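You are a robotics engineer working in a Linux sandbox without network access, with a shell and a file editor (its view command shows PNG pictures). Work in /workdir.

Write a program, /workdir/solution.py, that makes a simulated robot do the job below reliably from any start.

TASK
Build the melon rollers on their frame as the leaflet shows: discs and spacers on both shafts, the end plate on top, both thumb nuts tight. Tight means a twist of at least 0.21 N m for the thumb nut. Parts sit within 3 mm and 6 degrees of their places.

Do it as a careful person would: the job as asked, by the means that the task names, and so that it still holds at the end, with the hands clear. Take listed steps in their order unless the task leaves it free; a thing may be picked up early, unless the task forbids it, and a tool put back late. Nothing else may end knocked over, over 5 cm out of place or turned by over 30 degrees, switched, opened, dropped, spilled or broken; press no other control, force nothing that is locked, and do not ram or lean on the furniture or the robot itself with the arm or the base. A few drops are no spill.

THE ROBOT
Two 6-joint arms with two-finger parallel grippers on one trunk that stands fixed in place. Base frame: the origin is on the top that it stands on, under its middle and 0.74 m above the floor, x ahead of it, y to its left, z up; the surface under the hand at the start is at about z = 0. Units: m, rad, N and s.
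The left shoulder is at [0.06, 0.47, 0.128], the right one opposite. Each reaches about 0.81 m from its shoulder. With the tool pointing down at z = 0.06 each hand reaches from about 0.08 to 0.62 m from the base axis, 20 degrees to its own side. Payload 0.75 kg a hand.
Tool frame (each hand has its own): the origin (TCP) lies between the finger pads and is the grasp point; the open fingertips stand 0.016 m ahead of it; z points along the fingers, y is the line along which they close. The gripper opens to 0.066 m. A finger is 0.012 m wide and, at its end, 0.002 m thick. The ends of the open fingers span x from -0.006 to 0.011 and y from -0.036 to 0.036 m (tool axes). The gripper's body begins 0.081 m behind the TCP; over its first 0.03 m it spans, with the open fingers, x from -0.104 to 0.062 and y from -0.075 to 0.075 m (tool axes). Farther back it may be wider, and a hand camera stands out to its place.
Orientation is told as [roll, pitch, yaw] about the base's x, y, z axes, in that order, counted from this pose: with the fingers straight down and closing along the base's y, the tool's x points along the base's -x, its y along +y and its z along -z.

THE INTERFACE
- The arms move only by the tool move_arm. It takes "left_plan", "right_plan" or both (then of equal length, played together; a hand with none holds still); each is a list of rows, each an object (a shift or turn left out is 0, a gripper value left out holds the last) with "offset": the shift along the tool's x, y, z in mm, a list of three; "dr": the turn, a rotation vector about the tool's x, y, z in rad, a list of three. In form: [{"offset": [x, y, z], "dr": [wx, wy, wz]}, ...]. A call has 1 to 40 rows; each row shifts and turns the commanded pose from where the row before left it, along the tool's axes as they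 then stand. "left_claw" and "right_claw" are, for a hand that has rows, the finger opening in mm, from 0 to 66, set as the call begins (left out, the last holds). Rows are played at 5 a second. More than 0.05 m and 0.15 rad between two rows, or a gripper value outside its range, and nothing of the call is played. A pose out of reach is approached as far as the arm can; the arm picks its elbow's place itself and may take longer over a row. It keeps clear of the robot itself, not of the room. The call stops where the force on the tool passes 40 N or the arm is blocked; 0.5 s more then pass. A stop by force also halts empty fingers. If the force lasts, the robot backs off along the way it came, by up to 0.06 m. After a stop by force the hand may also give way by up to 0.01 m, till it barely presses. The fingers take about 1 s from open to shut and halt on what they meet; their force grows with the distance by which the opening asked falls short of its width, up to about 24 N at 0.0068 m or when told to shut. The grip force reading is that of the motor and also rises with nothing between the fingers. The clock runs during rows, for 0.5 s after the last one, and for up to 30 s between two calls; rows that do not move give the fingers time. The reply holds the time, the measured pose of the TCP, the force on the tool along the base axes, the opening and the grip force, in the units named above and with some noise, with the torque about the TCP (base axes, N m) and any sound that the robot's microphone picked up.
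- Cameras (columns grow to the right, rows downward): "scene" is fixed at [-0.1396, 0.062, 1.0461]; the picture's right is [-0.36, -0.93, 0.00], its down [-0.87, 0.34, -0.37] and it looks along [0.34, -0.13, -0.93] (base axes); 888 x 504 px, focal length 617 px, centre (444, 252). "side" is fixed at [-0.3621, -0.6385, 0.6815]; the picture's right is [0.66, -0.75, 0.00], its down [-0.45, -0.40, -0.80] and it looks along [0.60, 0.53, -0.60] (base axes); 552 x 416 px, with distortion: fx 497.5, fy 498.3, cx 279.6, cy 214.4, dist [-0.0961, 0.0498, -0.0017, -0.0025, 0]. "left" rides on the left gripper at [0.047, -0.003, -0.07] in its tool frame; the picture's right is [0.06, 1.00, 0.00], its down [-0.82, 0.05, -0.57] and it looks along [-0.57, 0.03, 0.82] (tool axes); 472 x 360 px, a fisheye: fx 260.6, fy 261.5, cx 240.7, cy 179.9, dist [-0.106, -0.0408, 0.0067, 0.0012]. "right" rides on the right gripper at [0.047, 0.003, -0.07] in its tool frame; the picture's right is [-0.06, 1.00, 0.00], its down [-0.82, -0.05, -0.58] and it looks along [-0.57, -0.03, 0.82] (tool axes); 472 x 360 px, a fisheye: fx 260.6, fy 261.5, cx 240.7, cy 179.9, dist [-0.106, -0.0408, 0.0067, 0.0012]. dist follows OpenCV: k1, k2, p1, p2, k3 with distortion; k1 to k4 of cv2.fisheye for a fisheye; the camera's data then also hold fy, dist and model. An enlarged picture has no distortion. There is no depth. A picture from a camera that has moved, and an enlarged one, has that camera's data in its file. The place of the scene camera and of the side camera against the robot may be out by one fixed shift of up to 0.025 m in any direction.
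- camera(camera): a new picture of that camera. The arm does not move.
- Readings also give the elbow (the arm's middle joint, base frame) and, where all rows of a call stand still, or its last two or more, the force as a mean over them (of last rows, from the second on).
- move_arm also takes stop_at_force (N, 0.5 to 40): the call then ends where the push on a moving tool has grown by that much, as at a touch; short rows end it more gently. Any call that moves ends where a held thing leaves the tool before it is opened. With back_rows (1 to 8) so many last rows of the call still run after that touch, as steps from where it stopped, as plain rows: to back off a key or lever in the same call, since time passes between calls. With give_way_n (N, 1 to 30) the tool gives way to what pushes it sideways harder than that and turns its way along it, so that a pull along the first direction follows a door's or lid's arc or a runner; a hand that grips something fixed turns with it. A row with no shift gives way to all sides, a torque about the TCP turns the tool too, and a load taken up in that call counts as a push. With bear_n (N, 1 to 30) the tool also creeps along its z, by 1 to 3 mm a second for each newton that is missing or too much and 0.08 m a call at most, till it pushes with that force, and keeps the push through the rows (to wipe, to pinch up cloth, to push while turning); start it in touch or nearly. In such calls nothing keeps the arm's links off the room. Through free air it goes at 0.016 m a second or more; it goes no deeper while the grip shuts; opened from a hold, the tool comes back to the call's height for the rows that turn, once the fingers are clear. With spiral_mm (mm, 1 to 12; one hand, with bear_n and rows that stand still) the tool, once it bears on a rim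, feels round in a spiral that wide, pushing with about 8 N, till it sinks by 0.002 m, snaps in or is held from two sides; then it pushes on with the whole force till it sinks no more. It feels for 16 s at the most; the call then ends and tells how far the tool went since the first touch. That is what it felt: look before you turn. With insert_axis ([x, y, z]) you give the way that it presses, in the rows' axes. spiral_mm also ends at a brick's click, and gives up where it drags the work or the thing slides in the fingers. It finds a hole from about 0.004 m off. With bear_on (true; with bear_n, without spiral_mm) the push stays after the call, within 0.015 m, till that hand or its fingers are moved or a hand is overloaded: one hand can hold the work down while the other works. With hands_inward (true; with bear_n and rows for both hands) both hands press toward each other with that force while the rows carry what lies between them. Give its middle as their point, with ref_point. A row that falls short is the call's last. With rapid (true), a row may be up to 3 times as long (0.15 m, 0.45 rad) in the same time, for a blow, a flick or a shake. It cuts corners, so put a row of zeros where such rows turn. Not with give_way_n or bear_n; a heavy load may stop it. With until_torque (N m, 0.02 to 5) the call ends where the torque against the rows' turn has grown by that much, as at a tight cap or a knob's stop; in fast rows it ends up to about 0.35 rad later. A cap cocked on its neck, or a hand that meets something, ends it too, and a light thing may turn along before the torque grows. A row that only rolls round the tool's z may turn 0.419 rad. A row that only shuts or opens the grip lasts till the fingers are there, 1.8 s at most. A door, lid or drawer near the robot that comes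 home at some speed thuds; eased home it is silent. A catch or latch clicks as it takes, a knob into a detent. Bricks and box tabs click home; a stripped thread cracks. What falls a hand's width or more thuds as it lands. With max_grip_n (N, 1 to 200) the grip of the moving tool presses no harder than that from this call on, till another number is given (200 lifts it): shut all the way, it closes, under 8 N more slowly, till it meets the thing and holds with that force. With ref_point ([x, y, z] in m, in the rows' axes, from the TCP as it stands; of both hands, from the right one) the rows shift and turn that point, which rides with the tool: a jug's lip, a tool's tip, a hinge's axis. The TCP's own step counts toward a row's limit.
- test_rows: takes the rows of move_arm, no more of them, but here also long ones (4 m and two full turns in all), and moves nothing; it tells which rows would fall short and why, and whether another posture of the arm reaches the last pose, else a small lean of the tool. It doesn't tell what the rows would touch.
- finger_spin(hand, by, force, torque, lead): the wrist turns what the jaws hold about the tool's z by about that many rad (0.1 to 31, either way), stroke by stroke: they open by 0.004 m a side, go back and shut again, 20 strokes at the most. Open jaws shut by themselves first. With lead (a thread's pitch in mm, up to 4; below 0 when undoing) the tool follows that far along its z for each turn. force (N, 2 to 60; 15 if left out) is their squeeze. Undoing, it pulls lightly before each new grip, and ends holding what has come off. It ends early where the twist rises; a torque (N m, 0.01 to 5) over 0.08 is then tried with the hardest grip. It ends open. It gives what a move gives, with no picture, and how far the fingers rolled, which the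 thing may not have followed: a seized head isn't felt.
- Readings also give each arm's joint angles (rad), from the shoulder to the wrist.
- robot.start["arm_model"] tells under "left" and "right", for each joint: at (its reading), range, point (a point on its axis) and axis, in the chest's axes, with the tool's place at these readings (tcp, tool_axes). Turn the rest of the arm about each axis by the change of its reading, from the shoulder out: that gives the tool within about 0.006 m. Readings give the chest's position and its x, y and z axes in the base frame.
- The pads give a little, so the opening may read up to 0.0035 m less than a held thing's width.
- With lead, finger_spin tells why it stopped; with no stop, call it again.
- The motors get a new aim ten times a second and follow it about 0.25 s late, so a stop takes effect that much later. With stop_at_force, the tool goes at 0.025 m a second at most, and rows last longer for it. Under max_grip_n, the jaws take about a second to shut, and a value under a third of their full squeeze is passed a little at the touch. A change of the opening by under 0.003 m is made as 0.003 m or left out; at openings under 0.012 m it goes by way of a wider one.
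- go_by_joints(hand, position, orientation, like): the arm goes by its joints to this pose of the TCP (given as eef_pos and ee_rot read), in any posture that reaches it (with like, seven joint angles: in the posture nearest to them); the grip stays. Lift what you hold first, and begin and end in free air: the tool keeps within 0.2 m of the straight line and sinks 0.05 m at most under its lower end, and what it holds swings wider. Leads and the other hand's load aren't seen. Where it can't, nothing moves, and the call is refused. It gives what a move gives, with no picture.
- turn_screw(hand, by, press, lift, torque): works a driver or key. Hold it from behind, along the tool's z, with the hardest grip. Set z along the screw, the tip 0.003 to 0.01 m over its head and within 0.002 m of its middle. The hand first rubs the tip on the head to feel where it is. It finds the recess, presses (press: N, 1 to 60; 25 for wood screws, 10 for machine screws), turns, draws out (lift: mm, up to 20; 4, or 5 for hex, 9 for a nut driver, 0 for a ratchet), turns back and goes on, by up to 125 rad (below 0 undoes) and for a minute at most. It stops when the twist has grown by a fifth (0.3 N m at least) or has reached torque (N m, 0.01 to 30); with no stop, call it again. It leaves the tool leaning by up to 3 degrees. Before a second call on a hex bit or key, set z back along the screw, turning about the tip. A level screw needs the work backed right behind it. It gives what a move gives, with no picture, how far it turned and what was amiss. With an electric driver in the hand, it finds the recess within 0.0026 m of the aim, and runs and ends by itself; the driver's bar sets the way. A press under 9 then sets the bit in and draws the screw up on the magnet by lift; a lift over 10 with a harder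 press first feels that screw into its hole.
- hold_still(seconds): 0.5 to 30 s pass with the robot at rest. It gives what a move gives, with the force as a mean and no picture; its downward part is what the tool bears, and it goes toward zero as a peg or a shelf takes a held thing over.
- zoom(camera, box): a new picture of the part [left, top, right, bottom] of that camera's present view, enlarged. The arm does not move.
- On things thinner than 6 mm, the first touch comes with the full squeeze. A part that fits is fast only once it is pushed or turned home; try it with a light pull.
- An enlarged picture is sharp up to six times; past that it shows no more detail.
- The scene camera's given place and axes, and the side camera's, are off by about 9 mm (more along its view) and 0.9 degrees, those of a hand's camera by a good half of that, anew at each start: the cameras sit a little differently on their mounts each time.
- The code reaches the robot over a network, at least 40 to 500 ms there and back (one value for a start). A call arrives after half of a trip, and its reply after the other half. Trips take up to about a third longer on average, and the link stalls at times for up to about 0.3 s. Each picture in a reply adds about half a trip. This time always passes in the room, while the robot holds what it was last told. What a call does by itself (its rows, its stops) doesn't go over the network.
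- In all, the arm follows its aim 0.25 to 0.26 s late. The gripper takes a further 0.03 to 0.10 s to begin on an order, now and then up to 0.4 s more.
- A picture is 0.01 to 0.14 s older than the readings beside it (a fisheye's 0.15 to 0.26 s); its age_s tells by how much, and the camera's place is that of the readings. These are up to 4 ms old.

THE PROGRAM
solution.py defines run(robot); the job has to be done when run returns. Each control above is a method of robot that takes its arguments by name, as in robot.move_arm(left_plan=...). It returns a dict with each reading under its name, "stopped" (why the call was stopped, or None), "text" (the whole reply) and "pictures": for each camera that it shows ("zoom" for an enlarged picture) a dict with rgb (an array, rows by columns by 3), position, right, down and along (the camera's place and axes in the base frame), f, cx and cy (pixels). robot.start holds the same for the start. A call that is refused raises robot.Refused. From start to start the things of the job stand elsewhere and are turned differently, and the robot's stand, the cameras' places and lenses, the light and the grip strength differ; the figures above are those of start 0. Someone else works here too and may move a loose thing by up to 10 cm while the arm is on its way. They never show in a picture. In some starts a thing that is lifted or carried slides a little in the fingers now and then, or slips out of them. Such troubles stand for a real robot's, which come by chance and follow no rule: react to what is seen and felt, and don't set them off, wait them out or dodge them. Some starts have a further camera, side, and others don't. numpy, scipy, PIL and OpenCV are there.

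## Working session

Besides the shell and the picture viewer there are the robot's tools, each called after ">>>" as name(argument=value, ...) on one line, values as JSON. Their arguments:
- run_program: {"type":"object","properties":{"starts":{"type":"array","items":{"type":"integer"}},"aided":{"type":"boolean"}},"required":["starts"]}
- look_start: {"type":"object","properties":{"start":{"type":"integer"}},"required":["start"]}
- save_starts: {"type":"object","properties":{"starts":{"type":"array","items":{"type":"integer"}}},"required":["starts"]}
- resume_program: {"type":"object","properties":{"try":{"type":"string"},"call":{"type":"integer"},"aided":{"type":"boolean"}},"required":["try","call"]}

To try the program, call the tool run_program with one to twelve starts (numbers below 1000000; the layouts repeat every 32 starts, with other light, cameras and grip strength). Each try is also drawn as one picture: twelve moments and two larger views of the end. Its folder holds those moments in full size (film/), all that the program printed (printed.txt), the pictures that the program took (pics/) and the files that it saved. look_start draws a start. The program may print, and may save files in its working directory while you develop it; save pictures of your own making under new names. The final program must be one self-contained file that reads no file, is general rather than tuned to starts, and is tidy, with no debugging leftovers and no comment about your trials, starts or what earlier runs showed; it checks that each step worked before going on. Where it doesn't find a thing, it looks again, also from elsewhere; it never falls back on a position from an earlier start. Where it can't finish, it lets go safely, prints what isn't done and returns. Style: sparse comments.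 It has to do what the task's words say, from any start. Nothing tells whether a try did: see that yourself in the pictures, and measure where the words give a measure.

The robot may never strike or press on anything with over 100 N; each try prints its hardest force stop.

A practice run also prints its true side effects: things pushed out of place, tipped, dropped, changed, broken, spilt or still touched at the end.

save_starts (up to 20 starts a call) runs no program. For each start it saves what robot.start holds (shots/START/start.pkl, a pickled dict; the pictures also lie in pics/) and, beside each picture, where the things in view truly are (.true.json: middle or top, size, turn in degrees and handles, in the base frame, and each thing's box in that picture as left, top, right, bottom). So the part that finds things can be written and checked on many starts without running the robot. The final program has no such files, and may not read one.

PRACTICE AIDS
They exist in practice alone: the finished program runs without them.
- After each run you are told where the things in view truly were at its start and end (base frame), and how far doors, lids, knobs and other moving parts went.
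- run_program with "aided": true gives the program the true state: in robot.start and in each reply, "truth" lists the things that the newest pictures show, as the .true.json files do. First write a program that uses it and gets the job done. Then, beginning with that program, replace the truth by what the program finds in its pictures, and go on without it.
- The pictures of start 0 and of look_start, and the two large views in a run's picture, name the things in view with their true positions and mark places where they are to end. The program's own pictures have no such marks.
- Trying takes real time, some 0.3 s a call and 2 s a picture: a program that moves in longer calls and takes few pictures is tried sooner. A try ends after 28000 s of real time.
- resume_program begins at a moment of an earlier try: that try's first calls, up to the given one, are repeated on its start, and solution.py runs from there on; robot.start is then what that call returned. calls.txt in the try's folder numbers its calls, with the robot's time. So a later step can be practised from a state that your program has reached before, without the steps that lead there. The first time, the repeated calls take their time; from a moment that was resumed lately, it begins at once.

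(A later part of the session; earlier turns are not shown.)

```bash
cd /workdir; cat dev/p_cal.py
```

```text
Part = namedtuple('Part', 'kind p yaw score tilt', defaults=[0])
ON_TABLE = [3 * MM, 3 * MM, 3 * MM, .02, .02, .1]
FINGERTIPS = np.array([[.0079, -.0333, .016], [.0079, .0333, .016]])


def plane(height, step):
    x, y = np.meshgrid(np.arange(-.18, .68, step), np.arange(-.62, .62, step), indexing='ij')
    return np.stack([x, y, 0 * x + height], -1)


def well_seen(picture, points):
    d = points - picture.t
    return picture.shows(points) & (-d[..., 2] > .55 * norm(d)) & (picture.f > 380 * (d @ picture.R[:, 2]))


def chroma(rgb):
    logs = np.log(rgb + 8)
    return logs[..., [0, 2]] - logs[..., 1:2]


def table_colour(pictures):
    points = plane(0, .01)[10:60, 15:-15]
    colours = np.vstack([sample(p.rgb, p.pixels(points))[well_seen(p, points)] for p in pictures])
    return np.median(colours[colours.max(1) > .6 * np.percentile(colours.max(1), 75)], 0)


def kinds_by_colour(picture, top, table, R=np.eye(3)):
    colour = np.median(sample(picture.rgb, picture.pixels(top + ring(.0105, 24)[0] @ R.T)), 0)
    red, blue = chroma(colour) - chroma(table)
    if blue > .6 and red < -.4:
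        return ['large disc']
    if red > .25 and blue < -.25:
        return ['medium disc']
    if red < -.5:
        return ['small disc']
    return ['spacer', 'thumb nut']


def locate(picture, kind, p, R, reach, slack):
    """Searches round p in the part's own plane, then fits."""
    step = np.clip(1.5 * ((p - picture.t) @ picture.R[:, 2]) / picture.f, reach / 50, MM)
    x, y = np.meshgrid(*[np.arange(-reach, reach + step / 2, step)] * 2)
    grid = np.c_[x.ravel(), y.ravel()] @ R.T[:2]
    return picture.fit(kind, p + grid[picture.match(kind, p, R, grid).argmax()], R, slack,
                       .4 * MM if 'stub' in kind else 2 * MM)


def find_parts(picture, table, slack=ON_TABLE):
    """Every part has a dark hole: tries the outlines at each one."""
    points = plane(.016, 1.5 * MM)
    light = np.log(sample(picture.rgb, picture.pixels(points)).max(2) + 5)
    light = cv2.GaussianBlur(light, (0, 0), .8)
    around = np.min([np.roll(light, np.int32(np.round(d[:2])), (0, 1)) for d in ring(6.3, 12)[0]], 0)
    depth = around - light
    spots = points[(depth > .15) & (depth == ndi.maximum_filter(depth, 9))]
    found, holes = [], []
    for spot in spots[well_seen(picture, spots)]:
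        kinds, fits = kinds_by_colour(picture, spot, table), []
        for kind in kinds:
            p, _, score = locate(picture, kind, picture.at_level(spot, SHAPES[kind].height), np.eye(3), 4 * MM, slack)
            fits.append(Part(kind, p, 0, score))
        found.append(max(fits, key=lambda part: part.score))
        if len(kinds) > 1:
            holes.append(picture.at_level(spot, SHAPES['end plate'].height))
    for a, b in combinations(holes, 2):
        if abs(norm(a - b) - 2 * SPAN) < 5 * MM:
            p, R, score = locate(picture, 'end plate', (a + b) / 2, rz(heading(a - b)), 3 * MM, slack)
            found.append(Part('end plate', p, heading(R[:, 0]), score))
    return [part for part in found if part.score > .45]


def attitudes(kind):
    """Each way in which a round part can rest: yaw, tilt, axes, and its top as seen from under its rim's middle."""
    profile, nut = SHAPES[kind].profile, kind == 'thumb nut'
    turns = [(yaw, tilt) for tilt in [90, 41][:1 + nut] for yaw in range(0, 180 + 180 * nut, 12)]
    for yaw, tilt in np.radians([(0, 0), (0, 180)][:1 + nut] + turns):
        R = rz(yaw) @ ry(tilt)
        yield yaw, tilt, R, at_height(R[:, 2] * profile[1:3, 1].mean(), max(profile @ [np.sin(tilt), np.cos(tilt)]))


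def find_fallen(pictures, kind, near):
    """The place and attitude, close to the point, in which the part fits all pictures best."""
    near, shifts = at_height(near, 0), np.stack(np.mgrid[-15:16, -15:16, :1], -1).reshape(-1, 3) * MM
    pictures, fits = [picture.without_shadows(near) for picture in pictures], []
    for yaw, tilt, R, top in attitudes(kind):
        scores = np.mean([picture.match(kind, near + top, R, shifts) for picture in pictures], 0)
        fits.append(Part(kind, at_height(near + shifts[scores.argmax()], SHAPES[kind].height), yaw, scores.max(), tilt))
    note('fallen', kind, [(round(np.degrees(t)), max((round(float(f.score), 2), round(np.degrees(f.yaw))) for f in fits if f.tilt == t)) for t in {f.tilt for f in fits}], max(fits, key=lambda f: f.score).p * 1e3)  # DEV
    return max(fits, key=lambda part: part.score)


def find_strays(pictures, free, near):
    """Small patches of sharp edges on the free parts of the table, the likeliest first."""
    points = plane(.014, 2 * MM)
    layers = np.ma.array([sample(norm(p.without_shadows(near).edges), p.pixels(points)) for p in pictures],
                         mask=[~well_seen(p, points) for p in pictures])
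    edges = np.ma.median(layers, 0).filled(0)
    edges = np.where(free(points), np.maximum(edges - np.median(edges[edges > 0]), 0), 0)
    patch = cv2.GaussianBlur(edges, (0, 0), 4)
    patch -= np.mean([np.roll(patch, np.int32(d[:2]), (0, 1)) for d in ring(18, 12)[0]], 0) * 2
    peaks = (patch > .03) & (patch == ndi.maximum_filter(patch, 21))
    note('strays', sorted(((round(float(v), 2), (p[:2] * 1e3).round().astype(int).tolist()) for v, p in zip(patch[peaks], points[peaks])), reverse=True)[:6])  # DEV
    return points[peaks][np.argsort(-patch[peaks] / (.1 + norm(points[peaks] - at_height(near, 0))))]


def find_frame(pictures, tables):
    """Middle and heading of the frame, from its two black brackets in a top view made of all pictures."""
    step = 2 * MM
    points = plane(BASE_TOP, step)
    layers = np.ma.array([np.log(sample(p.rgb, p.pixels(points)).max(2) / table.max() + .05)
                          for p, table in zip(pictures, tables)], mask=[~well_seen(p, points) for p in pictures])
    light = np.minimum(np.ma.median(layers, 0).filled(0), 0).astype(np.float32)
    offsets = np.stack(np.mgrid[-62:63, -62:63, :1], -1)[:, :, 0] * step
    between_arms = (points[..., 0] > .06) & (points[..., 0] < .45) & (abs(points[..., 1]) < .25)

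    def mean(mask):
        return cv2.filter2D(light, -1, (mask / mask.sum()).astype(np.float32))

    def best(yaw):
        signed, across, _ = np.moveaxis(offsets @ rz(yaw), -1, 0)
        along, across = abs(signed), abs(across)
        black = (along < JIG[0]) & (across < JIG[1]) & (along > .056) & ((along > PLATE_END) | (across > .028))
        near = (along < JIG[0] + .012) & (across < JIG[1] + .012) & (along > .04) & ~black
        score = np.min([mean(near & half) - mean(black & half) for half in (signed < 0, signed > 0)], 0) * between_arms
        return score.max(), points.reshape(-1, 3)[score.argmax()], yaw

    yaw = max(map(best, np.radians(np.arange(0, 180, 6))), key=lambda b: b[0])[2]
    score, centre, yaw = max(map(best, yaw + np.radians(np.arange(-3, 4))), key=lambda b: b[0])
    note('frame', score, centre, np.degrees(yaw))  # DEV
    return (centre, yaw) if score > .3 else None


def fingertips(pictures):
    """Camera rays to the inner corners of the open fingertips, which are dark in every picture."""
    light = cv2.resize(np.max([p.rgb.max(2) for p in pictures], 0), None, fx=4, fy=4, interpolation=cv2.INTER_CUBIC)
    dark = light < cv2.threshold(np.uint8(np.clip(light, 0, 255)), 0, 255, cv2.THRESH_OTSU)[0] * .8
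    labels, tips = ndi.label(dark)[0], []
    for side, half in zip((-1, 1), np.hsplit(labels, 2)):
        v, u = np.nonzero(labels == np.bincount(half[half > 0]).argmax())
        reach = -side * u - 1.2 * v
        tips.append(np.c_[u, v][reach > reach.max() - 1.5].mean(0))
    return pictures[0].rays((np.array(tips) + .5) / 4 - .5)


def cluster(parts, gate):
    """Groups sightings of the same thing; returns lists of indices."""
    groups = []
    for i, part in enumerate(parts):
        gaps = [norm((np.median([parts[j].p for j in g], 0) - part.p)[:2]) if parts[g[0]].kind == part.kind else 9
                for g in groups]
        if gaps and min(gaps) < gate:
            groups[np.argmin(gaps)].append(i)
        else:
            groups.append([i])
    return groups


def calibrate(arms, views, colours):
    """Bundle adjustment of joint offsets and camera mounts on the discs. Returns the scene camera's pose."""
    names = ['scene'] + [arm.name for arm in arms]
    tips = [fingertips(views[arm.name]) for arm in arms]
    joints = [np.array([arm.joints_behind(p) for p in views[arm.name]]) for arm in arms]
    pictures = [p for name in names for p in views[name]]
    tables = [colours[name] for name in names for _ in views[name]]
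    doubt = np.r_[[.012] * 3, [.015] * 3, ([.015, .015, .015, .06, .025, .05] + [.006] * 3 + [.007] * 3) * 2]
    height, (t0, R0) = SHAPES['large disc'].height, pictures[0].told

    def poses(x):
        count = len(views['scene'])
        ts, Rs = [np.tile(t0 + x[:3], (count, 1))], [np.tile(rv(x[3:6]) @ R0, (count, 1, 1))]
        for arm, q, y in zip(arms, joints, x[6:30].reshape(2, 12)):
            arm.offsets, arm.mount = y[:6], (arm.told_mount[0] + y[6:9], rv(y[9:]) @ arm.told_mount[1])
            t, R = arm.camera(q)
            ts.append(t)
            Rs.append(R)
        return np.vstack(ts), np.vstack(Rs)

    def misses(x):
        t, R = poses(x)
        marks = np.c_[x[30:].reshape(-1, 2), np.full(len(groups), height)]
        discs = (unit(np.einsum('ni,nij->nj', marks[mark] - t[view], R[view])) - rays[used]) / .0015
        fingers = [(unit((FINGERTIPS - arm.mount[0]) @ arm.mount[1]) - tip) / .0015 for arm, tip in zip(arms, tips)]
        return np.r_[(discs / (1 + norm(discs)[:, None] ** 2 / 6) ** power).ravel(), np.ravel(fingers), x[:30] / doubt]

    x = np.zeros(30)
    for gate, power, slack in ((.055, .25, .01), (.025, .35, None), (.012, .35, .003), (.008, .35, None)):
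        if slack:
            seen = [(k, part) for k, p in enumerate(pictures)
                    for part in find_parts(p, tables[k], [slack] * 3 + [6 * slack] * 3) if 'disc' in part.kind]
            index = np.array([k for k, _ in seen])
            rays = np.array([unit(part.p - pictures[k].t) @ pictures[k].R for k, part in seen])
        t, R = poses(x)
        ways = np.einsum('nij,nj->ni', R[index], rays)
        spots = t[index] + ways * (height - t[index, 2:]) / ways[:, 2:]
        groups = [g for g in cluster([part._replace(p=p) for (_, part), p in zip(seen, spots)], gate) if len(g) > 2]
        used, mark = np.concatenate(groups), np.repeat(np.arange(len(groups)), [len(g) for g in groups])
        view = index[used]
        x = least_squares(misses, np.r_[x[:30], np.ravel([np.median(spots[g, :2], 0) for g in groups])],
                          x_scale='jac', max_nfev=40).x
        for picture, t, R in zip(pictures, *poses(x)):
            picture.t, picture.R = t, R
        note('cal', len(used), len(groups), np.degrees(x[6:12]).round(1), np.degrees(x[18:24]).round(1), np.median(norm(misses(x)[:3 * len(used)].reshape(-1, 3))).round(2)) if gate < .01 else 0  # DEV
    return pictures[0].t, pictures[0].R
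```

```bash
cd /workdir; cat dev/p_plan.py
```

```text
Grasp = namedtuple('Grasp', 'cost arm p R lean')
Prism = namedtuple('Prism', 'x y top radius yaw length width slant', defaults=[0] * 5)
POST = Prism(.024, 0, 9, .024, slant=.313)
TRAVEL, LOWEST, GRIP_HEIGHT, LOOK_BACK = .192, .085, .0193, .04
LEANS = np.radians([0, 10, -10, 18, -18, 25, -25, 31, -31, 36])
STEEP = np.radians([-37, 46])
YAWS = np.radians(np.arange(0, 360, 10))


def first(items):
    return items[0]


def opening(kind):
    return min(2 * SHAPES[kind].radius + .015, .066)


def slab(xs, ys, zs):
    axes = [np.linspace(*span, int(np.ptp(span) / 16) + 2) for span in (xs, ys)]
    return np.stack(np.meshgrid(*axes, zs), -1).reshape(-1, 3) * MM


BODY = np.vstack([slab((-30, 30), (-76, 76), [-81]), slab((-108, -40), (-23, 23), [-84, -125]),
                  slab((40, 62), (-11, 11), [-64]), slab((-30, 30), (-30, 30), [-160, -220])])
FINGER = np.vstack([slab((-6, 10), (0, 3), [16]), slab((-10, 13), (0, 8), [0]),
                    slab((-17, 19), (0, 16), [-20]), slab((-26, 28), (0, 25), [-45])])


def gripper(width, held=None):
    finger = FINGER + [0, width / 2, 0]
    plate = [slab((-78, 78), (-28, 28), [19])] if held == 'end plate' else []
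    return np.vstack([BODY, finger, finger * [1, -1, 1]] + plate)


def grasp_point(top, R):
    """The TCP that sets the pads round the part's axis, with the fingertips just off the table."""
    lowest = (FINGER[FINGER[:, 2] > .01] @ R[..., 2, :, None])[..., 0].min(-1)
    return (top - .009 * R[..., 2]) * [1, 1, 0] + np.multiply.outer(.0033 - lowest, UP)


def reachable(arm, p, R):
    q = arm.joints(p, R)
    return ((q > LIMITS[:, 0]) & (q < LIMITS[:, 1])).all(-1)


def forearm(arm, p, R):
    """Points along the underside of the forearm."""
    q = arm.joints(p, R)
    along = (rz(q[:, 0]) @ ry(q[:, 1] + q[:, 2]))[:, None, :, 2]
    return (p - HAND * R[..., 2] - .035 * UP)[:, None] - np.arange(0, .2, .03)[:, None] * along


def footprint(part):
    shape = SHAPES[part.kind]
    if part.kind == 'end plate':
        return Prism(*part.p[:2], shape.height, 0, part.yaw, PLATE_END, shape.radius)
    return Prism(*part.p[:2], shape.height, shape.radius)


def gap_to(points, prisms):
    """Smallest distance from each set of points to the prisms."""
    x, y, top, radius, yaw, length, width, slant = np.array(prisms, np.float32).T[..., None]
    points = points.astype(np.float32)[..., None, :, :]
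    dx, dy, c, s = points[..., 0] + slant * points[..., 2] - x, points[..., 1] - y, np.cos(yaw), np.sin(yaw)
    side = np.hypot(np.maximum(abs(dx * c + dy * s) - length, 0), np.maximum(abs(dy * c - dx * s) - width, 0))
    return np.maximum(side - radius, points[..., 2] - top).min((-1, -2))


def post_gap(arm, p, points):
    """Gap to the robot's post while the hand comes in from its shoulder's side and goes down to p."""
    high, inward = at_height(p, TRAVEL), unit(at_height(arm.shoulder - p, 0))
    stops = [p, (p + high) / 2] + [high + pull * inward for pull in np.arange(0, .17, .04)]
    return np.min([gap_to(stop[:, None] + points, [POST]) for stop in stops], 0)


class Table:
    """What stands where, and where the hands can go."""

    def __init__(self, arms):
        self.arms, self.parts, self.refused = arms, [], []
        self.robot = [POST, Prism(0, 0, .07, .054)]
        for x, y, _ in (arm.shoulder for arm in arms):
            self.robot += [Prism(x, y, .015, .106), Prism(x, y, .18, .068), Prism(x - .1, y, .08, 0, 0, .1, .05)]
        self.centre = None

    def set_frame(self, centre, yaw):
        self.centre, self.yaw = centre, yaw
        self.jig = Prism(*centre[:2], .014, 0, yaw, *JIG)
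        self.stubs = [at_height(centre + rz(yaw)[:, 0] * side * SPAN, STUB_TOP) for side in (-1, 1)]
        self.stacks, self.plate_on = [BASE_TOP] * 2, False

    def prisms(self, near, skip=None, finished=False, reach=.25):
        prisms = [footprint(part) for part in self.parts if part is not skip and norm(part.p - near) < reach]
        if self.centre is not None:
            prisms.append(self.jig)
            for stub, stack in zip(self.stubs, self.stacks):
                prisms += [Prism(*stub[:2], STUB_TOP, .007), Prism(*stub[:2], SHOULDER_TOP if finished else stack, .026)]
            if self.plate_on or (finished and skip.kind == 'thumb nut'):
                prisms.append(Prism(*self.centre[:2], .166, 0, self.yaw, PLATE_END, .028))
        return prisms + self.robot

    def clear_of(self, points):
        """Which points lie outside everything on the map."""
        known = [footprint(part) for part in self.parts] + [self.jig] + self.robot
        return gap_to(at_height(points, 0)[..., None, :], known) > .005

    def allowed(self, arm, p, R):
        fine = reachable(arm, p, R) & reachable(arm, at_height(p, TRAVEL), R)
        for other, p_bad, R_bad in self.refused:
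            fine &= (other is not arm) | (norm((p - p_bad)[:, :2]) > .045) | (norm(norm(R - R_bad)) > .4)
        return fine

    def grasps(self, arm, part, leans=LEANS, skip=None, finished=False):
        """The ways to take a part (or to set it down there), cheapest first."""
        yaws = part.yaw + (np.array([0, np.pi]) if part.kind == 'end plate' or 0 < part.tilt < np.pi else YAWS)
        yaw, lean = (a.ravel() for a in np.meshgrid(yaws, leans))
        R = rz(yaw) @ ry(-lean) @ DOWN
        p = grasp_point(part.p, R)
        fine = self.allowed(arm, p, R)
        if not fine.any():
            return []
        p, R, lean = p[fine], R[fine], lean[fine]
        points = p[:, None] + gripper(opening(part.kind)) @ tr(R)
        gap = gap_to(np.hstack([points, forearm(arm, p, R)]), self.prisms(part.p, skip or part, finished))
        gap = np.minimum(gap, points[:, :len(BODY), 2].min(1) - .012)
        if part.p[0] < .13:
            gap = np.minimum(gap, post_gap(arm, p, points - p[:, None]))
        if part.p[0] > self.centre[0] + .17:
            # The leaflet may slope up from just behind a far part.
            foot = part.p[0] + SHAPES[part.kind].radius + .02 + (part.kind == 'end plate') * .055 * abs(np.cos(part.yaw))
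            gap = np.minimum(gap, (foot + .8 * points[..., 2] - points[..., 0]).min(1))
        q = arm.joints(at_height(p, TRAVEL), R)
        cost = (np.maximum(.016 - gap, 0) / .005) ** 2 + abs(lean) + .15 * abs(q[:, 5]) + .5 * abs(q[:, 3]) \
            + 2 * np.maximum(.8 - q[:, 2], 0)
        return [Grasp(cost[i], arm, p[i], R[i], lean[i]) for i in np.argsort(cost) if gap[i] > .003]

    def approaches(self, arm, kind, side):
        """The upright poses from which the arm can fit a part, cheapest first."""
        over = np.mean(self.stubs, 0) if kind == 'end plate' else self.stubs[side]
        R = rz(self.yaw + (np.array([0, np.pi]) if kind == 'end plate' else YAWS)) @ DOWN
        low = at_height(over, max(LOWEST, self.stacks[side] + GRIP_HEIGHT)) + 0 * R[:, 0]
        high = at_height(low, TRAVEL)
        looking = high - LOOK_BACK * R[..., 0]
        fine = self.allowed(arm, low, R) & reachable(arm, looking, R)
        points = gripper(opening(kind)) @ tr(R)
        gap = np.minimum(post_gap(arm, low, points), post_gap(arm, looking, points))
        if kind != 'end plate':
            other = Prism(*self.stubs[1 - side][:2], self.stacks[1 - side], .026)
            gap = np.minimum(gap, gap_to(low[:, None] + points, [other]) + .008)
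        q = arm.joints(high, R)
        cost = (np.maximum(.02 - gap, 0) / .005) ** 2 + .1 * abs(q[:, 5]) + 2 * np.maximum(.8 - q[:, 2], 0)
        if kind != 'end plate':
            cost += .4 * (arm.shoulder @ (over - self.stubs[1 - side]) < 0)
        return [Grasp(cost[i], arm, high[i], R[i], 0.) for i in np.argsort(cost) if fine[i] and gap[i] > .005]

    def viewpoints(self, p):
        """Up to three poses, as far apart as can be, from which one arm's camera sees this place."""
        R, options = (rz(YAWS)[:, None] @ ry(np.array([0, -.3])) @ DOWN).reshape(-1, 3, 3), []
        back = R @ [.3, 0, -1]
        tcp = p + back * (TRAVEL - p[2]) / back[:, 2:]
        sight = p + np.linspace(.2, 1, 20)[:, None] * (tcp + R @ [.047, 0, -.07] - p)[:, None]
        clear = gap_to(sight, self.prisms(p, reach=0)) > .005
        for arm in self.arms:
            fine = self.allowed(arm, tcp, R) & (post_gap(arm, tcp, gripper(.066) @ tr(R)) > .01)
            usable = np.flatnonzero(fine & clear if (fine & clear).any() else fine)
            if len(usable):
                picks = np.unique(usable[[0, len(usable) // 3, 2 * len(usable) // 3]])
                options.append((len(usable), [Grasp(0, arm, tcp[i], R[i], 0.) for i in picks]))
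        return max(options, key=first, default=(0, []))[1]

    def righting(self, part, leans):
        """Cost, grasp and lean at release that turn a fallen part up by a quarter turn at most, or else just move it."""
        options, turn = [(np.inf, None, None)], min(part.tilt, np.pi / 2)
        for grasp in (grasp for arm in self.arms for grasp in self.grasps(arm, part, leans)):
            way = -np.sign(grasp.lean if part.tilt > 3 else grasp.R[:, 0] @ rz(part.yaw)[:, 0])
            lean = np.clip(grasp.lean + way * turn, *STEEP)
            short = turn - abs(lean - grasp.lean)
            options.append((grasp.cost + 5 * short, grasp, lean) if short < .3 else (grasp.cost + 20, grasp, grasp.lean))
        return min(options, key=first)

    def free_spots(self, part):
        """Places round the frame where the part would lie clear of everything else."""
        spots = plane(part.p[2], .02).reshape(-1, 3)
        spots = spots[(spots[:, 0] > -.03) & (spots[:, 0] < self.centre[0] + .17) & (abs(spots[:, 1]) < .36)]
        spots = spots[np.argsort(norm(spots - self.centre))]
        prisms = self.prisms(self.centre, part, reach=1)
        for yaw in self.yaw + np.radians([0, 30, -30, 60, -60, 90]) if part.kind == 'end plate' else [0]:
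            rim = slab((-78, 78), (-28, 28), [0]) @ rz(yaw).T if part.kind == 'end plate' else \
                ring(SHAPES[part.kind].radius, 12)[0]
            for spot in spots[gap_to(at_height(spots, 0)[:, None] + rim, prisms) > .018]:
                yield part._replace(p=spot, yaw=yaw)

    def spot_for(self, part, arm, lean, takers):
        """Cost, release and place for setting a part down where a taker can grip it upright, or turn it up."""
        options = [(np.inf, None, None)]
        for spot in self.free_spots(part):
            for put in self.grasps(arm, spot._replace(tilt=0), [lean], part)[:1]:
                if part.tilt:
                    spot = spot._replace(yaw=part.yaw + heading(put.R[:, 1]))
                    takes = [self.righting(spot, STEEP)[0]]
                else:
                    takes = [take.cost + 4 * (other not in takers) for other in self.arms
                             for take in self.grasps(other, spot, [0], part, True)[:1]]
                options.append((put.cost + min(takes, default=np.inf), put, spot))
            if sum(option[0] < 2 + 4 * abs(lean) for option in options) > 12:
                break
        return min(options, key=first)

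    def relay(self, part, takers):
        """Cost and grasp for moving a part to a better place."""
        picks = {(arm, grasp.lean): grasp for arm in self.arms for grasp in self.grasps(arm, part)[::-1]}
        best = (np.inf, None)
        for pick in sorted(picks.values(), key=first):
            if pick.cost + 1 < best[0]:
                best = min(best, (pick.cost + self.spot_for(part, pick.arm, pick.lean, takers)[0], pick), key=first)
        return best

    def takers(self, kind, sides=(0, 1)):
        return [arm for arm in self.arms if any(self.approaches(arm, kind, side) for side in sides)]

    def next_move(self, kind, side):
        """The part to take, its grasp, and whether it can go onto the frame in that grasp."""
        takers = self.takers(kind, [side])
        parts = [part for part in self.parts if part.kind == kind]
        moves = [(grasp.cost + self.approaches(arm, kind, side)[0].cost, part, grasp, True)
                 for arm in takers for part in parts for grasp in self.grasps(arm, part, [0])[:1]]
        for part in sorted(parts, key=lambda part: norm(part.p - self.centre)):
            if min(moves, key=first, default=[np.inf])[0] > 4:
                cost, grasp = self.relay(part, takers)
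                moves.append((cost + 2.5 if grasp else np.inf, part, grasp, False))
        best = min(moves, key=first, default=[np.inf])
        return best[1:] if best[0] < np.inf else None

    def hemmed_in(self):
        """A part that the growing stacks would make hard to take, and the grasp for moving it away."""
        for part in sorted(self.parts, key=lambda part: -norm(part.p - self.centre)):
            now, later = (min([g.cost for arm in self.arms for g in self.grasps(arm, part, finished=finished)[:1]],
                              default=np.inf) for finished in (False, True))
            if later > max(now + 1, 2.5):
                grasp = self.relay(part, self.takers(part.kind))[1]
                if grasp:
                    return part, grasp
        return None

    def route(self, arm, goal):
        """Joint waypoints to the goal, drawn in toward the shoulder as far as the robot's post asks."""
        points, routes = gripper(arm.width, arm.held), []
        for pull in np.arange(0, .3, .04):
            ends = []
            for q in (arm.q, goal):
                p, R = fk(arm.shoulder, q + arm.offsets)
                out = (p - arm.shoulder) * [1, 1, 0]
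                ends.append(arm.joints(p - unit(out) * np.clip(norm(out) - .24, 0, pull), R))
            stops = [arm.q] + ends * int(pull > 0) + [goal]
            p, R = fk(arm.shoulder, np.vstack([np.linspace(a, b, 25) for a, b in zip(stops, stops[1:])]) + arm.offsets)
            gaps = gap_to(p[:, None] + points @ tr(R), [POST])
            routes.append((min(gaps.min() - min(gaps[0], gaps[-1], .025), -.001), -pull, stops[1:]))
            if routes[-1][0] >= -.001:
                break
        return max(routes, key=lambda r: r[:2])[2]
```

```bash
cd /workdir; cat dev/p_job.py; cat dev/dbg.py
```

```text
LAYERS = ['large disc', 'medium disc', 'small disc', 'spacer', 'small disc', 'medium disc', 'large disc']
STEPS = [(kind, side) for kind in LAYERS for side in (0, 1)] + [('end plate', 0), ('thumb nut', 0), ('thumb nut', 1)]
# Survey poses: waist (deg), radius, height, wrist roll (deg), lean (deg).
TOUR = [(0, .24, .24, -90, 0), (85, .27, .21, -140, 0), (52, .47, .21, -110, 0), (40, .30, .21, -60, -20),
        (50, .22, .11, -30, 0), (15, .32, .21, 0, 0), (85, .30, .24, 0, -15), (112, .30, .22, 10, 15),
        (75, .22, .11, 50, 0), (50, .46, .21, 20, 0), (60, .30, .21, 100, 15), (55, .44, .24, 140, 0)]
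WIDE = [90, 0, 390, 230]
PITCH, TIGHT, TWIST = 1.25 * MM, .21, .33
NUT_TOP = PLATE_TOP + SHAPES['thumb nut'].height


class Caught(Setback):
    """The held part rests on an edge."""


class Stuck(Exception):
    """The job cannot go on."""


class Job:
    def __init__(self, robot):
        self.robot = robot
        self.arms = [Arm(robot, 'left'), Arm(robot, 'right')]
        self.table = Table(self.arms)
        self.scene, self.colours = None, {}
        self.scene_size = np.array(robot.start['pictures']['scene']['rgb'].shape[1::-1])
        self.todo, self.offered, self.goal = list(STEPS), False, None

    # Moving about

    def rise(self, arm):
        p, R = arm.pose
        if p[2] < TRAVEL - .006:
            tops = at_height(p + np.arange(0, .1, .01)[:, None] * unit(arm.shoulder - p), TRAVEL)
            arm.go(tops[np.argmax(arm.joints(tops, R)[:, 2] > LIMITS[2, 0] - .1)], R, step=.03)

    def drive(self, arm, p, R, claw=None):
        self.rise(arm)
        for q in self.table.route(arm, arm.joints(p, R)):
            arm.sweep(q, claw)

    def park(self, arm):
        rest = at_height(arm.shoulder + [.22, 0, 0], .25)
        if norm(arm.pose[0] - rest) > .03:
            self.drive(arm, rest, DOWN, .066)

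    def travel(self, arm, p, R, claw=None):
        for other in self.arms:
            if other is not arm:
                self.park(other)
        self.goal = arm, p, R
        self.drive(arm, p, R, claw)

    # Looking

    def zoom(self, arm, box=WIDE, state='loose'):
        arm.settle()
        picture = Picture(self.robot.zoom(camera=arm.name, box=box)['pictures']['zoom'], arm.name, state)
        creep = fk(arm.shoulder, arm.joints_behind(picture))[0] - fk(arm.shoulder, arm.q)[0]; note('creep', creep * 1e3) if norm(creep) > .0006 else 0  # DEV
        arm.q = arm.joints_behind(picture)
        picture.t, picture.R = arm.camera(arm.q)
        return picture

    def overview(self):
        for arm in self.arms:
            self.park(arm)
        pictures = []
        for corner in np.array([[0, 0], [0, .45], [.45, 0], [.45, .45]]):
            box = (np.r_[corner, corner + .55] * np.tile(self.scene_size, 2)).astype(int).tolist()
            pictures.append(Picture(self.robot.zoom(camera='scene', box=box)['pictures']['zoom'], 'scene'))
            pictures[-1].t, pictures[-1].R = self.scene or pictures[-1].told
        return pictures

    def tour(self, arm):
        pictures, inward = [], -np.sign(arm.shoulder[1])
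        for waist, radius, height, roll, lean in TOUR:
            waist, roll, lean = np.radians([inward * waist, inward * roll, lean])
            p = at_height(arm.shoulder + radius * rz(waist)[:, 0], height)
            arm.sweep(arm.joints(p, rz(waist - roll) @ ry(-lean) @ DOWN), .066)
            pictures.append(self.zoom(arm))
        self.park(arm)
        return pictures

    def survey(self):
        """Looks at the whole table from many sides, and maps it anew."""
        views = {'scene': self.overview(), **{arm.name: self.tour(arm) for arm in self.arms}}
        pictures = sum(views.values(), [])
        if self.scene is None:
            self.colours = {name: table_colour(views[name]) for name in views}
            self.scene = calibrate(self.arms, views, self.colours)
        if self.table.centre is None:
            frame = find_frame(pictures, [self.colours[picture.camera] for picture in pictures])
            if frame is None:
                raise Setback('the frame was not found')
            self.table.set_frame(*frame)
        self.table.parts = []
        self.notice(pictures, 1)
        note('map', sorted((p.kind[:3], (p.p[:2] * 1e3).round().astype(int).tolist(), round(float(p.score), 1)) for p in self.table.parts))  # DEV

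    def notice(self, pictures, least=.55):
        """Adds to the map what the pictures show in places that it holds to be empty."""
        table = self.table
        seen = [part for picture in pictures for part in find_parts(picture, self.colours[picture.camera])]
        groups = [sorted((seen[i] for i in group), key=lambda part: -part.score) for group in cluster(seen, .012)]
        merged = [group[0]._replace(p=at_height(np.median([part.p for part in group], 0), SHAPES[group[0].kind].height),
                                    score=sum(part.score for part in group)) for group in groups]
        count = len(table.parts)
        for part in sorted(merged, key=lambda part: -part.score):
            taken = [footprint(other) for other in table.parts] + [table.jig]
            if part.score > least and gap_to(at_height(part.p, 0)[None], taken) > .005:
                table.parts.append(part)
                note('noticed', part.kind, part.p * 1e3, part.score) if len(pictures) < 9 else 0  # DEV
        return len(table.parts) > count

    def find_stub(self, arm, side):
        stub = self.table.stubs[side]
        kind, foot = ('stub in plate', PLATE_TOP) if self.table.plate_on else ('stub', SHOULDER_TOP)
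        for reach in (7 * MM, 20 * MM):
            view = np.vstack([ring(reach + .007, 8, at_height(stub, z))[0] for z in (STUB_TOP, foot)])
            picture = self.zoom(arm, arm.box(view))
            p, _, score = locate(picture, kind, stub, np.eye(3), reach, [2 * MM, 2 * MM, MM, .003, .003, .003])
            note('stub', side, (p - stub) * 1e3, round(score, 2))  # DEV
            if score > .4:
                self.table.stubs[side] = at_height(p, STUB_TOP)
                return self.table.stubs[side]
        raise Setback('the shaft was not found')

    def measure_span(self, arm):
        """Finds both stubs from the pose in which the plate will be set on."""
        table = self.table
        way = table.approaches(arm, 'end plate', 0)[0]
        self.travel(arm, way.p, way.R, .066)
        stubs = [self.find_stub(arm, side) for side in (0, 1)]
        near = int((stubs[1] - stubs[0]) @ way.R[:, 0] > 0)
        table.stubs[1 - near] = stubs[near] + 2 * SPAN * unit(stubs[1 - near] - stubs[near])

    def in_hand(self, arm):
        """Pose of the held part's top in the tool's axes."""
        shape, plate = SHAPES[arm.held], arm.held == 'end plate'
        p, R = arm.pose
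        top = (shape.height - GRIP_HEIGHT) * UP
        picture = self.zoom(arm, WIDE if plate else arm.box(p + ring(shape.radius + .008, 8, top)[0] @ DOWN @ R.T), 'held')
        picture.t, picture.R = DOWN @ arm.mount[0], DOWN @ arm.mount[1]
        slack = [2 * MM, MM, 2 * MM, .01, .05 if plate or 'disc' in arm.held else .02, .02]
        top, axes, score = locate(picture, arm.held, top, np.eye(3), 6 * MM, slack)
        top, axes, score = picture.fit(arm.held, top, axes, slack, MM)
        note('held', arm.held, top * 1e3, np.degrees(logr(axes)), round(score, 2))  # DEV
        if score < .42 or axes[2, 2] < np.cos(.12):
            raise Setback('the part has slid in the fingers')
        return DOWN @ top, DOWN @ axes

    def look_at(self, way, kind, side):
        """The top of the part on its shaft, and how well its outline fits there (-1 if the colour is wrong)."""
        table, arm, shape = self.table, way.arm, SHAPES[kind]
        top = at_height(way.p, table.stacks[side] + shape.height)
        if kind == 'end plate':
            self.travel(arm, way.p + .02 * UP, way.R, .066)
            picture, top = self.zoom(arm), at_height(top, PLATE_TOP)
        elif kind == 'thumb nut':
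            self.travel(arm, way.p + .008 * UP, way.R, .044)
            top = at_height(top, NUT_TOP + .004)
            picture = self.zoom(arm, arm.box(ring(.028, 8, top)[0]))
        else:
            self.travel(arm, way.p - .7 * LOOK_BACK * way.R[:, 0], way.R)
            picture = self.zoom(arm, arm.box(ring(shape.radius + .008, 8, top)[0]), 'stacked')
        slack = [2 * MM, 2 * MM, 4 * MM, .02, .02, .02]
        p, axes, score = max((locate(picture, kind, top + z * UP, rz(table.yaw), 4 * MM, slack)
                              for z in (-4 * MM, 0, 4 * MM)), key=lambda fit: fit[2])
        kinds = kinds_by_colour(picture, p, self.colours[arm.name]) + ['end plate']
        note('seated', kind, side, (p - top) * 1e3, np.degrees(logr(rz(-table.yaw) @ axes)), round(score, 2), kinds[:-1])  # DEV
        return p, score * (norm(p - top) < 8 * MM) if kind in kinds else -1

    def inspect(self, kind, side):
        """Looks for the part on its shaft, from up to three sides. Returns the arm that saw it and its top."""
        ways, votes = [way for arm in self.arms for way in self.table.approaches(arm, kind, side)], 0
        for _ in range(3):
            if ways:
                way = min(ways, key=lambda way: way.cost + abs(way.arm.joints(way.p, way.R) - way.arm.q).sum())
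                top, score = self.look_at(way, kind, side)
                votes += kind in LAYERS and score >= 0
                if score > .4 or votes == 2:
                    return way.arm, top
                ways = [other for other in ways if np.linalg.norm(other.R - way.R) > 1.8]
        return None

    # Handling

    def pick(self, part, grasp):
        table, arm, R, shape = self.table, grasp.arm, grasp.R, SHAPES[part.kind]
        note('pick', arm.reply['time'], part.kind, arm.name, part.p * 1e3, 'lean', round(np.degrees(grasp.lean)), 'cost', round(grasp.cost, 1))  # DEV
        self.travel(arm, at_height(grasp.p, TRAVEL), R, opening(part.kind))
        if self.notice([self.zoom(arm)]):
            raise Setback('something has moved')
        arm.check(grasp.p, R)
        arm.go(grasp.p + .03 * UP, R)
        picture = self.zoom(arm)
        top, axes, score = locate(picture, part.kind, part.p, rz(part.yaw), 8 * MM, ON_TABLE)
        note('close', (top - part.p) * 1e3, round(score, 2))  # DEV
        table.parts = [other for other in table.parts if other is not part]
        if score < .45:
            self.rise(arm)
            self.notice([picture, self.zoom(arm)])
            raise Setback('the part is no longer there')
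        seen = part._replace(p=picture.at_level(top, shape.height))
        if part.kind == 'end plate':
            seen = seen._replace(yaw=heading(axes[:, 0]))
        table.parts.append(seen)
        if norm(seen.p - part.p) > 6 * MM or abs(wrap(seen.yaw - part.yaw)) > .1:
            raise Setback('the part has shifted')
        R = rz(seen.yaw - part.yaw) @ R
        p = grasp_point(seen.p, R)
        arm.go(p + .02 * UP, R, within=MM)
        arm.go(p, R, step=.008, within=MM)
        note('at', (arm.pose[0] - p) * 1e3, arm.force)  # DEV
        arm.grip(0)
        note('grip', arm.width, arm.reply[arm.name + '_grasp_force'])  # DEV
        if not self.fits(arm, part.kind):
            raise Setback('the fingers missed the part')
        table.parts.pop()
        arm.held, arm.lean = part.kind, grasp.lean
        self.rise(arm)

    def fits(self, arm, kind):
        return -.0075 < arm.width - 2 * SHAPES[kind].radius < .002

    def release(self, arm, width):
        arm.held = None
        arm.grip(width)
        self.rise(arm)

    def set_down(self, arm, takers):
        part = Part(arm.held, SHAPES[arm.held].height * UP, 0, 1)
        _, put, spot = self.table.spot_for(part, arm, arm.lean, takers)
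        if put is None:
            raise Stuck('there is no free place for the ' + arm.held)
        note('put', spot.p * 1e3)  # DEV
        self.travel(arm, at_height(put.p, TRAVEL), put.R)
        if self.notice([self.zoom(arm)]):
            raise Setback('something has moved')
        arm.check(put.p, put.R)
        arm.go(put.p + .015 * UP, put.R)
        arm.go(put.p, put.R, step=.005, free=False)
        self.table.parts.append(spot)
        self.release(arm, opening(part.kind))

    def free_hands(self):
        for arm in self.arms:
            if arm.adrift:
                arm.rebase()
            lost = arm.held and not self.fits(arm, arm.held)
            if arm.held and not lost:
                self.set_down(arm, self.table.takers(arm.held))
            elif lost or arm.pose[0][2] < TRAVEL - .01:
                self.release(arm, min(max(arm.width + .012, .04), .066))
            if lost:
                self.notice([self.zoom(arm)] + self.overview())

    def clear_frame(self):
        for _ in range(4):
            move = self.table.hemmed_in()
            if move is None:
                return
            self.pick(*move)
            self.free_hands()

    def fetch(self, kind, side):
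        """Returns the arm that holds the part upright, after moving the part into its reach if need be."""
        for _ in range(4):
            move = self.table.next_move(kind, side)
            if move is None:
                self.notice(self.overview())
                move = self.table.next_move(kind, side)
            if move is None:
                self.survey()
                move = self.table.next_move(kind, side)
            if move is None:
                raise Stuck(f'no {kind} was found within reach')
            part, grasp, direct = move
            if direct and kind == 'end plate':
                self.measure_span(grasp.arm)
            self.pick(part, grasp)
            if direct:
                return grasp.arm
            self.set_down(grasp.arm, self.table.takers(kind, [side]))
        raise Setback('the part did not come within reach')

    # Fitting

    def aim(self, arm, side):
        """Measures the shaft and the held part. Returns the tool's pose that sets the part's underside on the stub."""
        table, kind = self.table, arm.held
        ways = table.approaches(arm, kind, side)
        if not ways:
            raise Setback('this arm cannot reach the shaft')
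        # A nut starts with the wrist wound back, so that it can be turned at once.
        roll = {'thumb nut': -1.5, 'end plate': arm.joints(ways[0].p, ways[0].R)[5]}.get(kind, arm.q[5])
        way = min(ways, key=lambda way: way.cost + .15 * abs(arm.joints(way.p, way.R)[5] - roll))
        if kind == 'end plate':
            self.travel(arm, way.p, way.R)
            top, axes = self.in_hand(arm)
            target, span = np.mean(table.stubs, 0), table.stubs[1] - table.stubs[0]
            wanted = rz(heading(way.R @ DOWN[0]) + wrap(heading(span) - heading(way.R @ DOWN[0]), np.pi))
        else:
            self.travel(arm, way.p - LOOK_BACK * way.R[:, 0], way.R)
            top, axes = self.in_hand(arm)
            target, wanted = self.find_stub(arm, side), way.R @ DOWN
        R = wanted @ axes.T
        return target + SHAPES[kind].height * UP - R @ top, R

    def press(self, arm, p, R, level):
        """Lines up above the level, aims a little below p, and returns the height at which the hand comes to rest."""
        arm.go(at_height(p, level + .006), R, step=.005, within=.5 * MM)
        arm.go(p - .010 * UP, R, step=.004, free=False)
        note('lower', (arm.pose[0] - p) * 1e3, arm.force)  # DEV
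        return arm.pose[0][2]

    def lower(self, arm, edge, R, sink=.006, tries=9):
        """Lowers the held part past an edge. Where it catches, it is lifted and tried a little to the side."""
        level = edge[2]
        for p in [edge, edge, *ring(1.3 * MM, 3, edge)[0], *(edge - ring(1.3 * MM, 3)[0]), edge][:tries]:
            height = self.press(arm, p, R, level)
            if height < level - sink:
                return p
            level = max(level, height)
        raise Caught('the part did not go on')

    def thread(self, arm, side, touch, R):
        kind = arm.held
        shoulder, seat = (touch[2] - STUB_TOP + z for z in (SHOULDER_TOP, self.table.stacks[side]))
        p = self.lower(arm, touch, R)
        p = self.lower(arm, at_height(p, shoulder), R)
        arm.held = None
        arm.go(at_height(p, max(LOWEST, seat + .002)), R, step=.008, free=False)
        note('down', (arm.pose[0] - at_height(p, max(LOWEST, seat + .002))) * 1e3, arm.force)  # DEV
        self.release(arm, opening(kind))

    def cap(self, arm, side, touch, R):
        p = self.lower(arm, touch, R)
        arm.held = None
        arm.go(p + (SHOULDER_TOP - STUB_TOP - .002) * UP, R, step=.004, free=False)
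        note('down', (arm.pose[0] - at_height(p, touch[2] - STUB_TOP + SHOULDER_TOP)) * 1e3, arm.force)  # DEV
        self.release(arm, .066)

    def start_nut(self, arm, side, touch, R):
        """A touch on the plate gives the height of the stub's end. The nut is never lifted away: it may have taken."""
        middle, rise = touch + np.mean(self.table.stubs, 0) - self.table.stubs[side], STUB_TOP - PLATE_TOP
        arm.go(middle + .01 * UP, R)
        level = self.press(arm, middle - rise * UP, R, touch[2] - rise) + rise
        arm.go(at_height(middle, level + .008), R, step=.01)
        arm.go(at_height(touch, level + .008), R, step=.02)
        with suppress(Caught):
            self.lower(arm, at_height(touch, level), R, sink=.0022, tries=5)
        arm.held = None
        arm.roll(min(1.5, self.stroke_range(arm, touch)[1] - arm.q[5]), .3, PITCH)
        self.release(arm, .044)

    def offer(self, arm, side):
        fit = {'end plate': self.cap, 'thumb nut': self.start_nut}.get(arm.held, self.thread)
        for _ in range(2):
            touch, R = self.aim(arm, side)
            self.offered = True
            try:
                return fit(arm, side, touch, R)
            except Caught:
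                self.offered = False
        raise Setback('the part did not go on')

    def stroke_range(self, arm, p):
        """The longest stretch of wrist angles in which the hand turns clear of the robot."""
        q = np.tile(arm.joints(p, DOWN), (57, 1))
        q[:, 5] = np.linspace(-2.8, 2.8, len(q))
        p, R = fk(arm.shoulder, q + arm.offsets)
        runs, _ = ndi.label(gap_to(p[:, None] + gripper(.044) @ tr(R), [POST]) > .015)
        return q[runs == np.bincount(runs[runs > 0]).argmax(), 5][[0, -1]]

    def stroke(self, arm, top, start, angle, step, torque):
        """Grips the nut anew at this wrist angle and turns it. Tells whether the torque was reached."""
        arm.grip(.044)
        arm.roll(start - arm.q[5])
        p = at_height(top, max(top[2], NUT_TOP) + .002)
        if norm((arm.pose[0] - p) * [1, 1, .4]) > .6 * MM:
            arm.go(p, rz(heading(arm.pose[1] @ DOWN[0])) @ DOWN, step=.01, within=.6 * MM)
        arm.grip(0)
        if not self.fits(arm, 'thumb nut'):
            raise Setback('the nut is not on its shaft')
        stopped = arm.roll(angle, step, lead=PITCH, until_torque=torque)
        note('turn', torque, round(arm.q[5] - start, 3), round((top[2] - NUT_TOP) * 1e3, 1), (arm.pose[0] - p) * 1e3, arm.width, arm.reply[arm.name + '_ft_torque'][2], arm.force, bool(stopped))  # DEV
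        return bool(stopped)

    def tighten(self, arm, top):
        """Runs the nut down in long strokes until it bears, then twists it slowly until the torque is met twice."""
        low, high = self.stroke_range(arm, top)
        firm, misses = 0, 0
        while firm < 2:
            if top[2] < NUT_TOP - .008 or misses > 6:
                raise Setback('the nut does not draw tight')
            if firm or self.stroke(arm, top, low, high - low, .4 if top[2] > NUT_TOP + .003 else .2, .15):
                met = self.stroke(arm, top, (low + high) / 2 - .6, 1.2, .05, max(TWIST - .02 * misses, TIGHT + .06))
                firm, misses = firm + met, misses + (not met)
            else:
                top = top - PITCH * (high - low) / (2 * np.pi) * UP
        self.release(arm, .044)

    def is_on(self, kind, side):
        """Checks the part that was offered; a nut is tightened as well."""
        seen = self.inspect(kind, side)
        if seen and kind == 'thumb nut':
            self.tighten(*seen)
            seen = self.inspect(kind, side)
            if not seen or seen[1][2] > NUT_TOP + .0045:
                raise Setback('the nut is not down on the plate')
        return bool(seen)

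    def add(self, kind, side):
        table, self.offered = self.table, False
        for _ in range(14):
            try:
                self.free_hands()
                if table.centre is None:
                    self.survey()
                if self.offered and self.is_on(kind, side):
                    table.plate_on |= kind == 'end plate'
                    table.stacks[side] += SHAPES[kind].height * (kind in LAYERS)
                    return
                self.offered = False
                self.clear_frame()
                self.offer(self.fetch(kind, side), side)
            except (Setback, self.robot.Refused) as setback:
                note('SETBACK', max(a.reply['time'] for a in self.arms), str(setback)[:150])  # DEV
                if isinstance(setback, Barred) and self.goal:
                    table.refused.append(self.goal)
        raise Stuck(f'the {kind} would not go on')

    def build(self):
        while self.todo:
            save(self)  # DEV
            self.add(*self.todo[0])
            self.todo.pop(0)

    def withdraw(self):
        """Frees both hands and draws them back; a part with no place to go is let down where it is."""
        for attempt in range(6):
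            with suppress(Setback, Stuck, self.robot.Refused):
                for arm in self.arms:
                    if arm.held and attempt > 1:
                        arm.let_down()
                        self.release(arm, opening(arm.held))
                self.free_hands()
                for arm in self.arms:
                    self.park(arm)
                return


def run(robot):
    robot = Proxy(robot)  # DEV
    job = Job(robot)
    restore(job)  # DEV
    try:
        job.build()
    except Stuck as why:
        print(f'Stopped: {why}. Not done:', ', '.join(f'{kind} (shaft {side + 1})' for kind, side in job.todo))
    finally:
        job.withdraw()
    finish(job)  # DEV


import pickle, os, io, sys
np.set_printoptions(linewidth=200, suppress=True, precision=1)
LOGF = open('log.txt', 'w')
BRIEF = []
RESUME = None
CALLS = [0]
class Proxy:
    def __init__(self, robot):
        self._r = robot
        self.start = robot.start
        if RESUME:
            self.state = pickle.load(open(RESUME, 'rb')); self.start = self.state['start']; CALLS[0] = self.state['call']
        self.Refused = robot.Refused
    def __getattr__(self, name):
        f = getattr(self._r, name)
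        def g(**k):
            CALLS[0] += 1
            return f(**k)
        return g
def note(*a):
    print(CALLS[0], *a, file=LOGF, flush=True)
    if a[0] in ('SETBACK', 'sound', 'noticed'): BRIEF.append(' '.join(map(str, a))[:80])
def save(job):
    if job.scene is None: return
    note('STEP', len(STEPS) - len(job.todo), job.todo[0], max(a.reply['time'] for a in job.arms))
    start = dict(job.robot.start); start['pictures'] = {n: dict(p, rgb=np.zeros(p['rgb'].shape[:2] + (0,))) for n, p in start['pictures'].items()}
    state = dict(start=start, call=CALLS[0], todo=job.todo, scene=job.scene, colours=job.colours,
                 arms=[{k: v for k, v in a.__dict__.items() if k not in ('robot', 'lens', 'reply')} for a in job.arms],
                 table=dict({k: v for k, v in job.table.__dict__.items() if k != 'robot'}, arms=None, refused=[], jig=tuple(job.table.jig), parts=[tuple(p) for p in job.table.parts]))
    try: pickle.dump(state, open('state%02d.pkl' % (len(STEPS) - len(job.todo)), 'wb'))
    except Exception as e: note('SETBACK pickle', e)
def restore(job):
    if not RESUME: return
    s = job.robot.state
    job.todo, job.scene, job.colours = s['todo'], s['scene'], s['colours']
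    for a, d in zip(job.arms, s['arms']): a.__dict__.update(d)
    job.table.__dict__.update(s['table'], arms=job.arms, parts=[Part(*p) for p in s['table']['parts']])
def finish(job):
    print('time', max(a.reply['time'] for a in job.arms), 'left', len(job.todo), '|'.join(BRIEF)[-700:])
```

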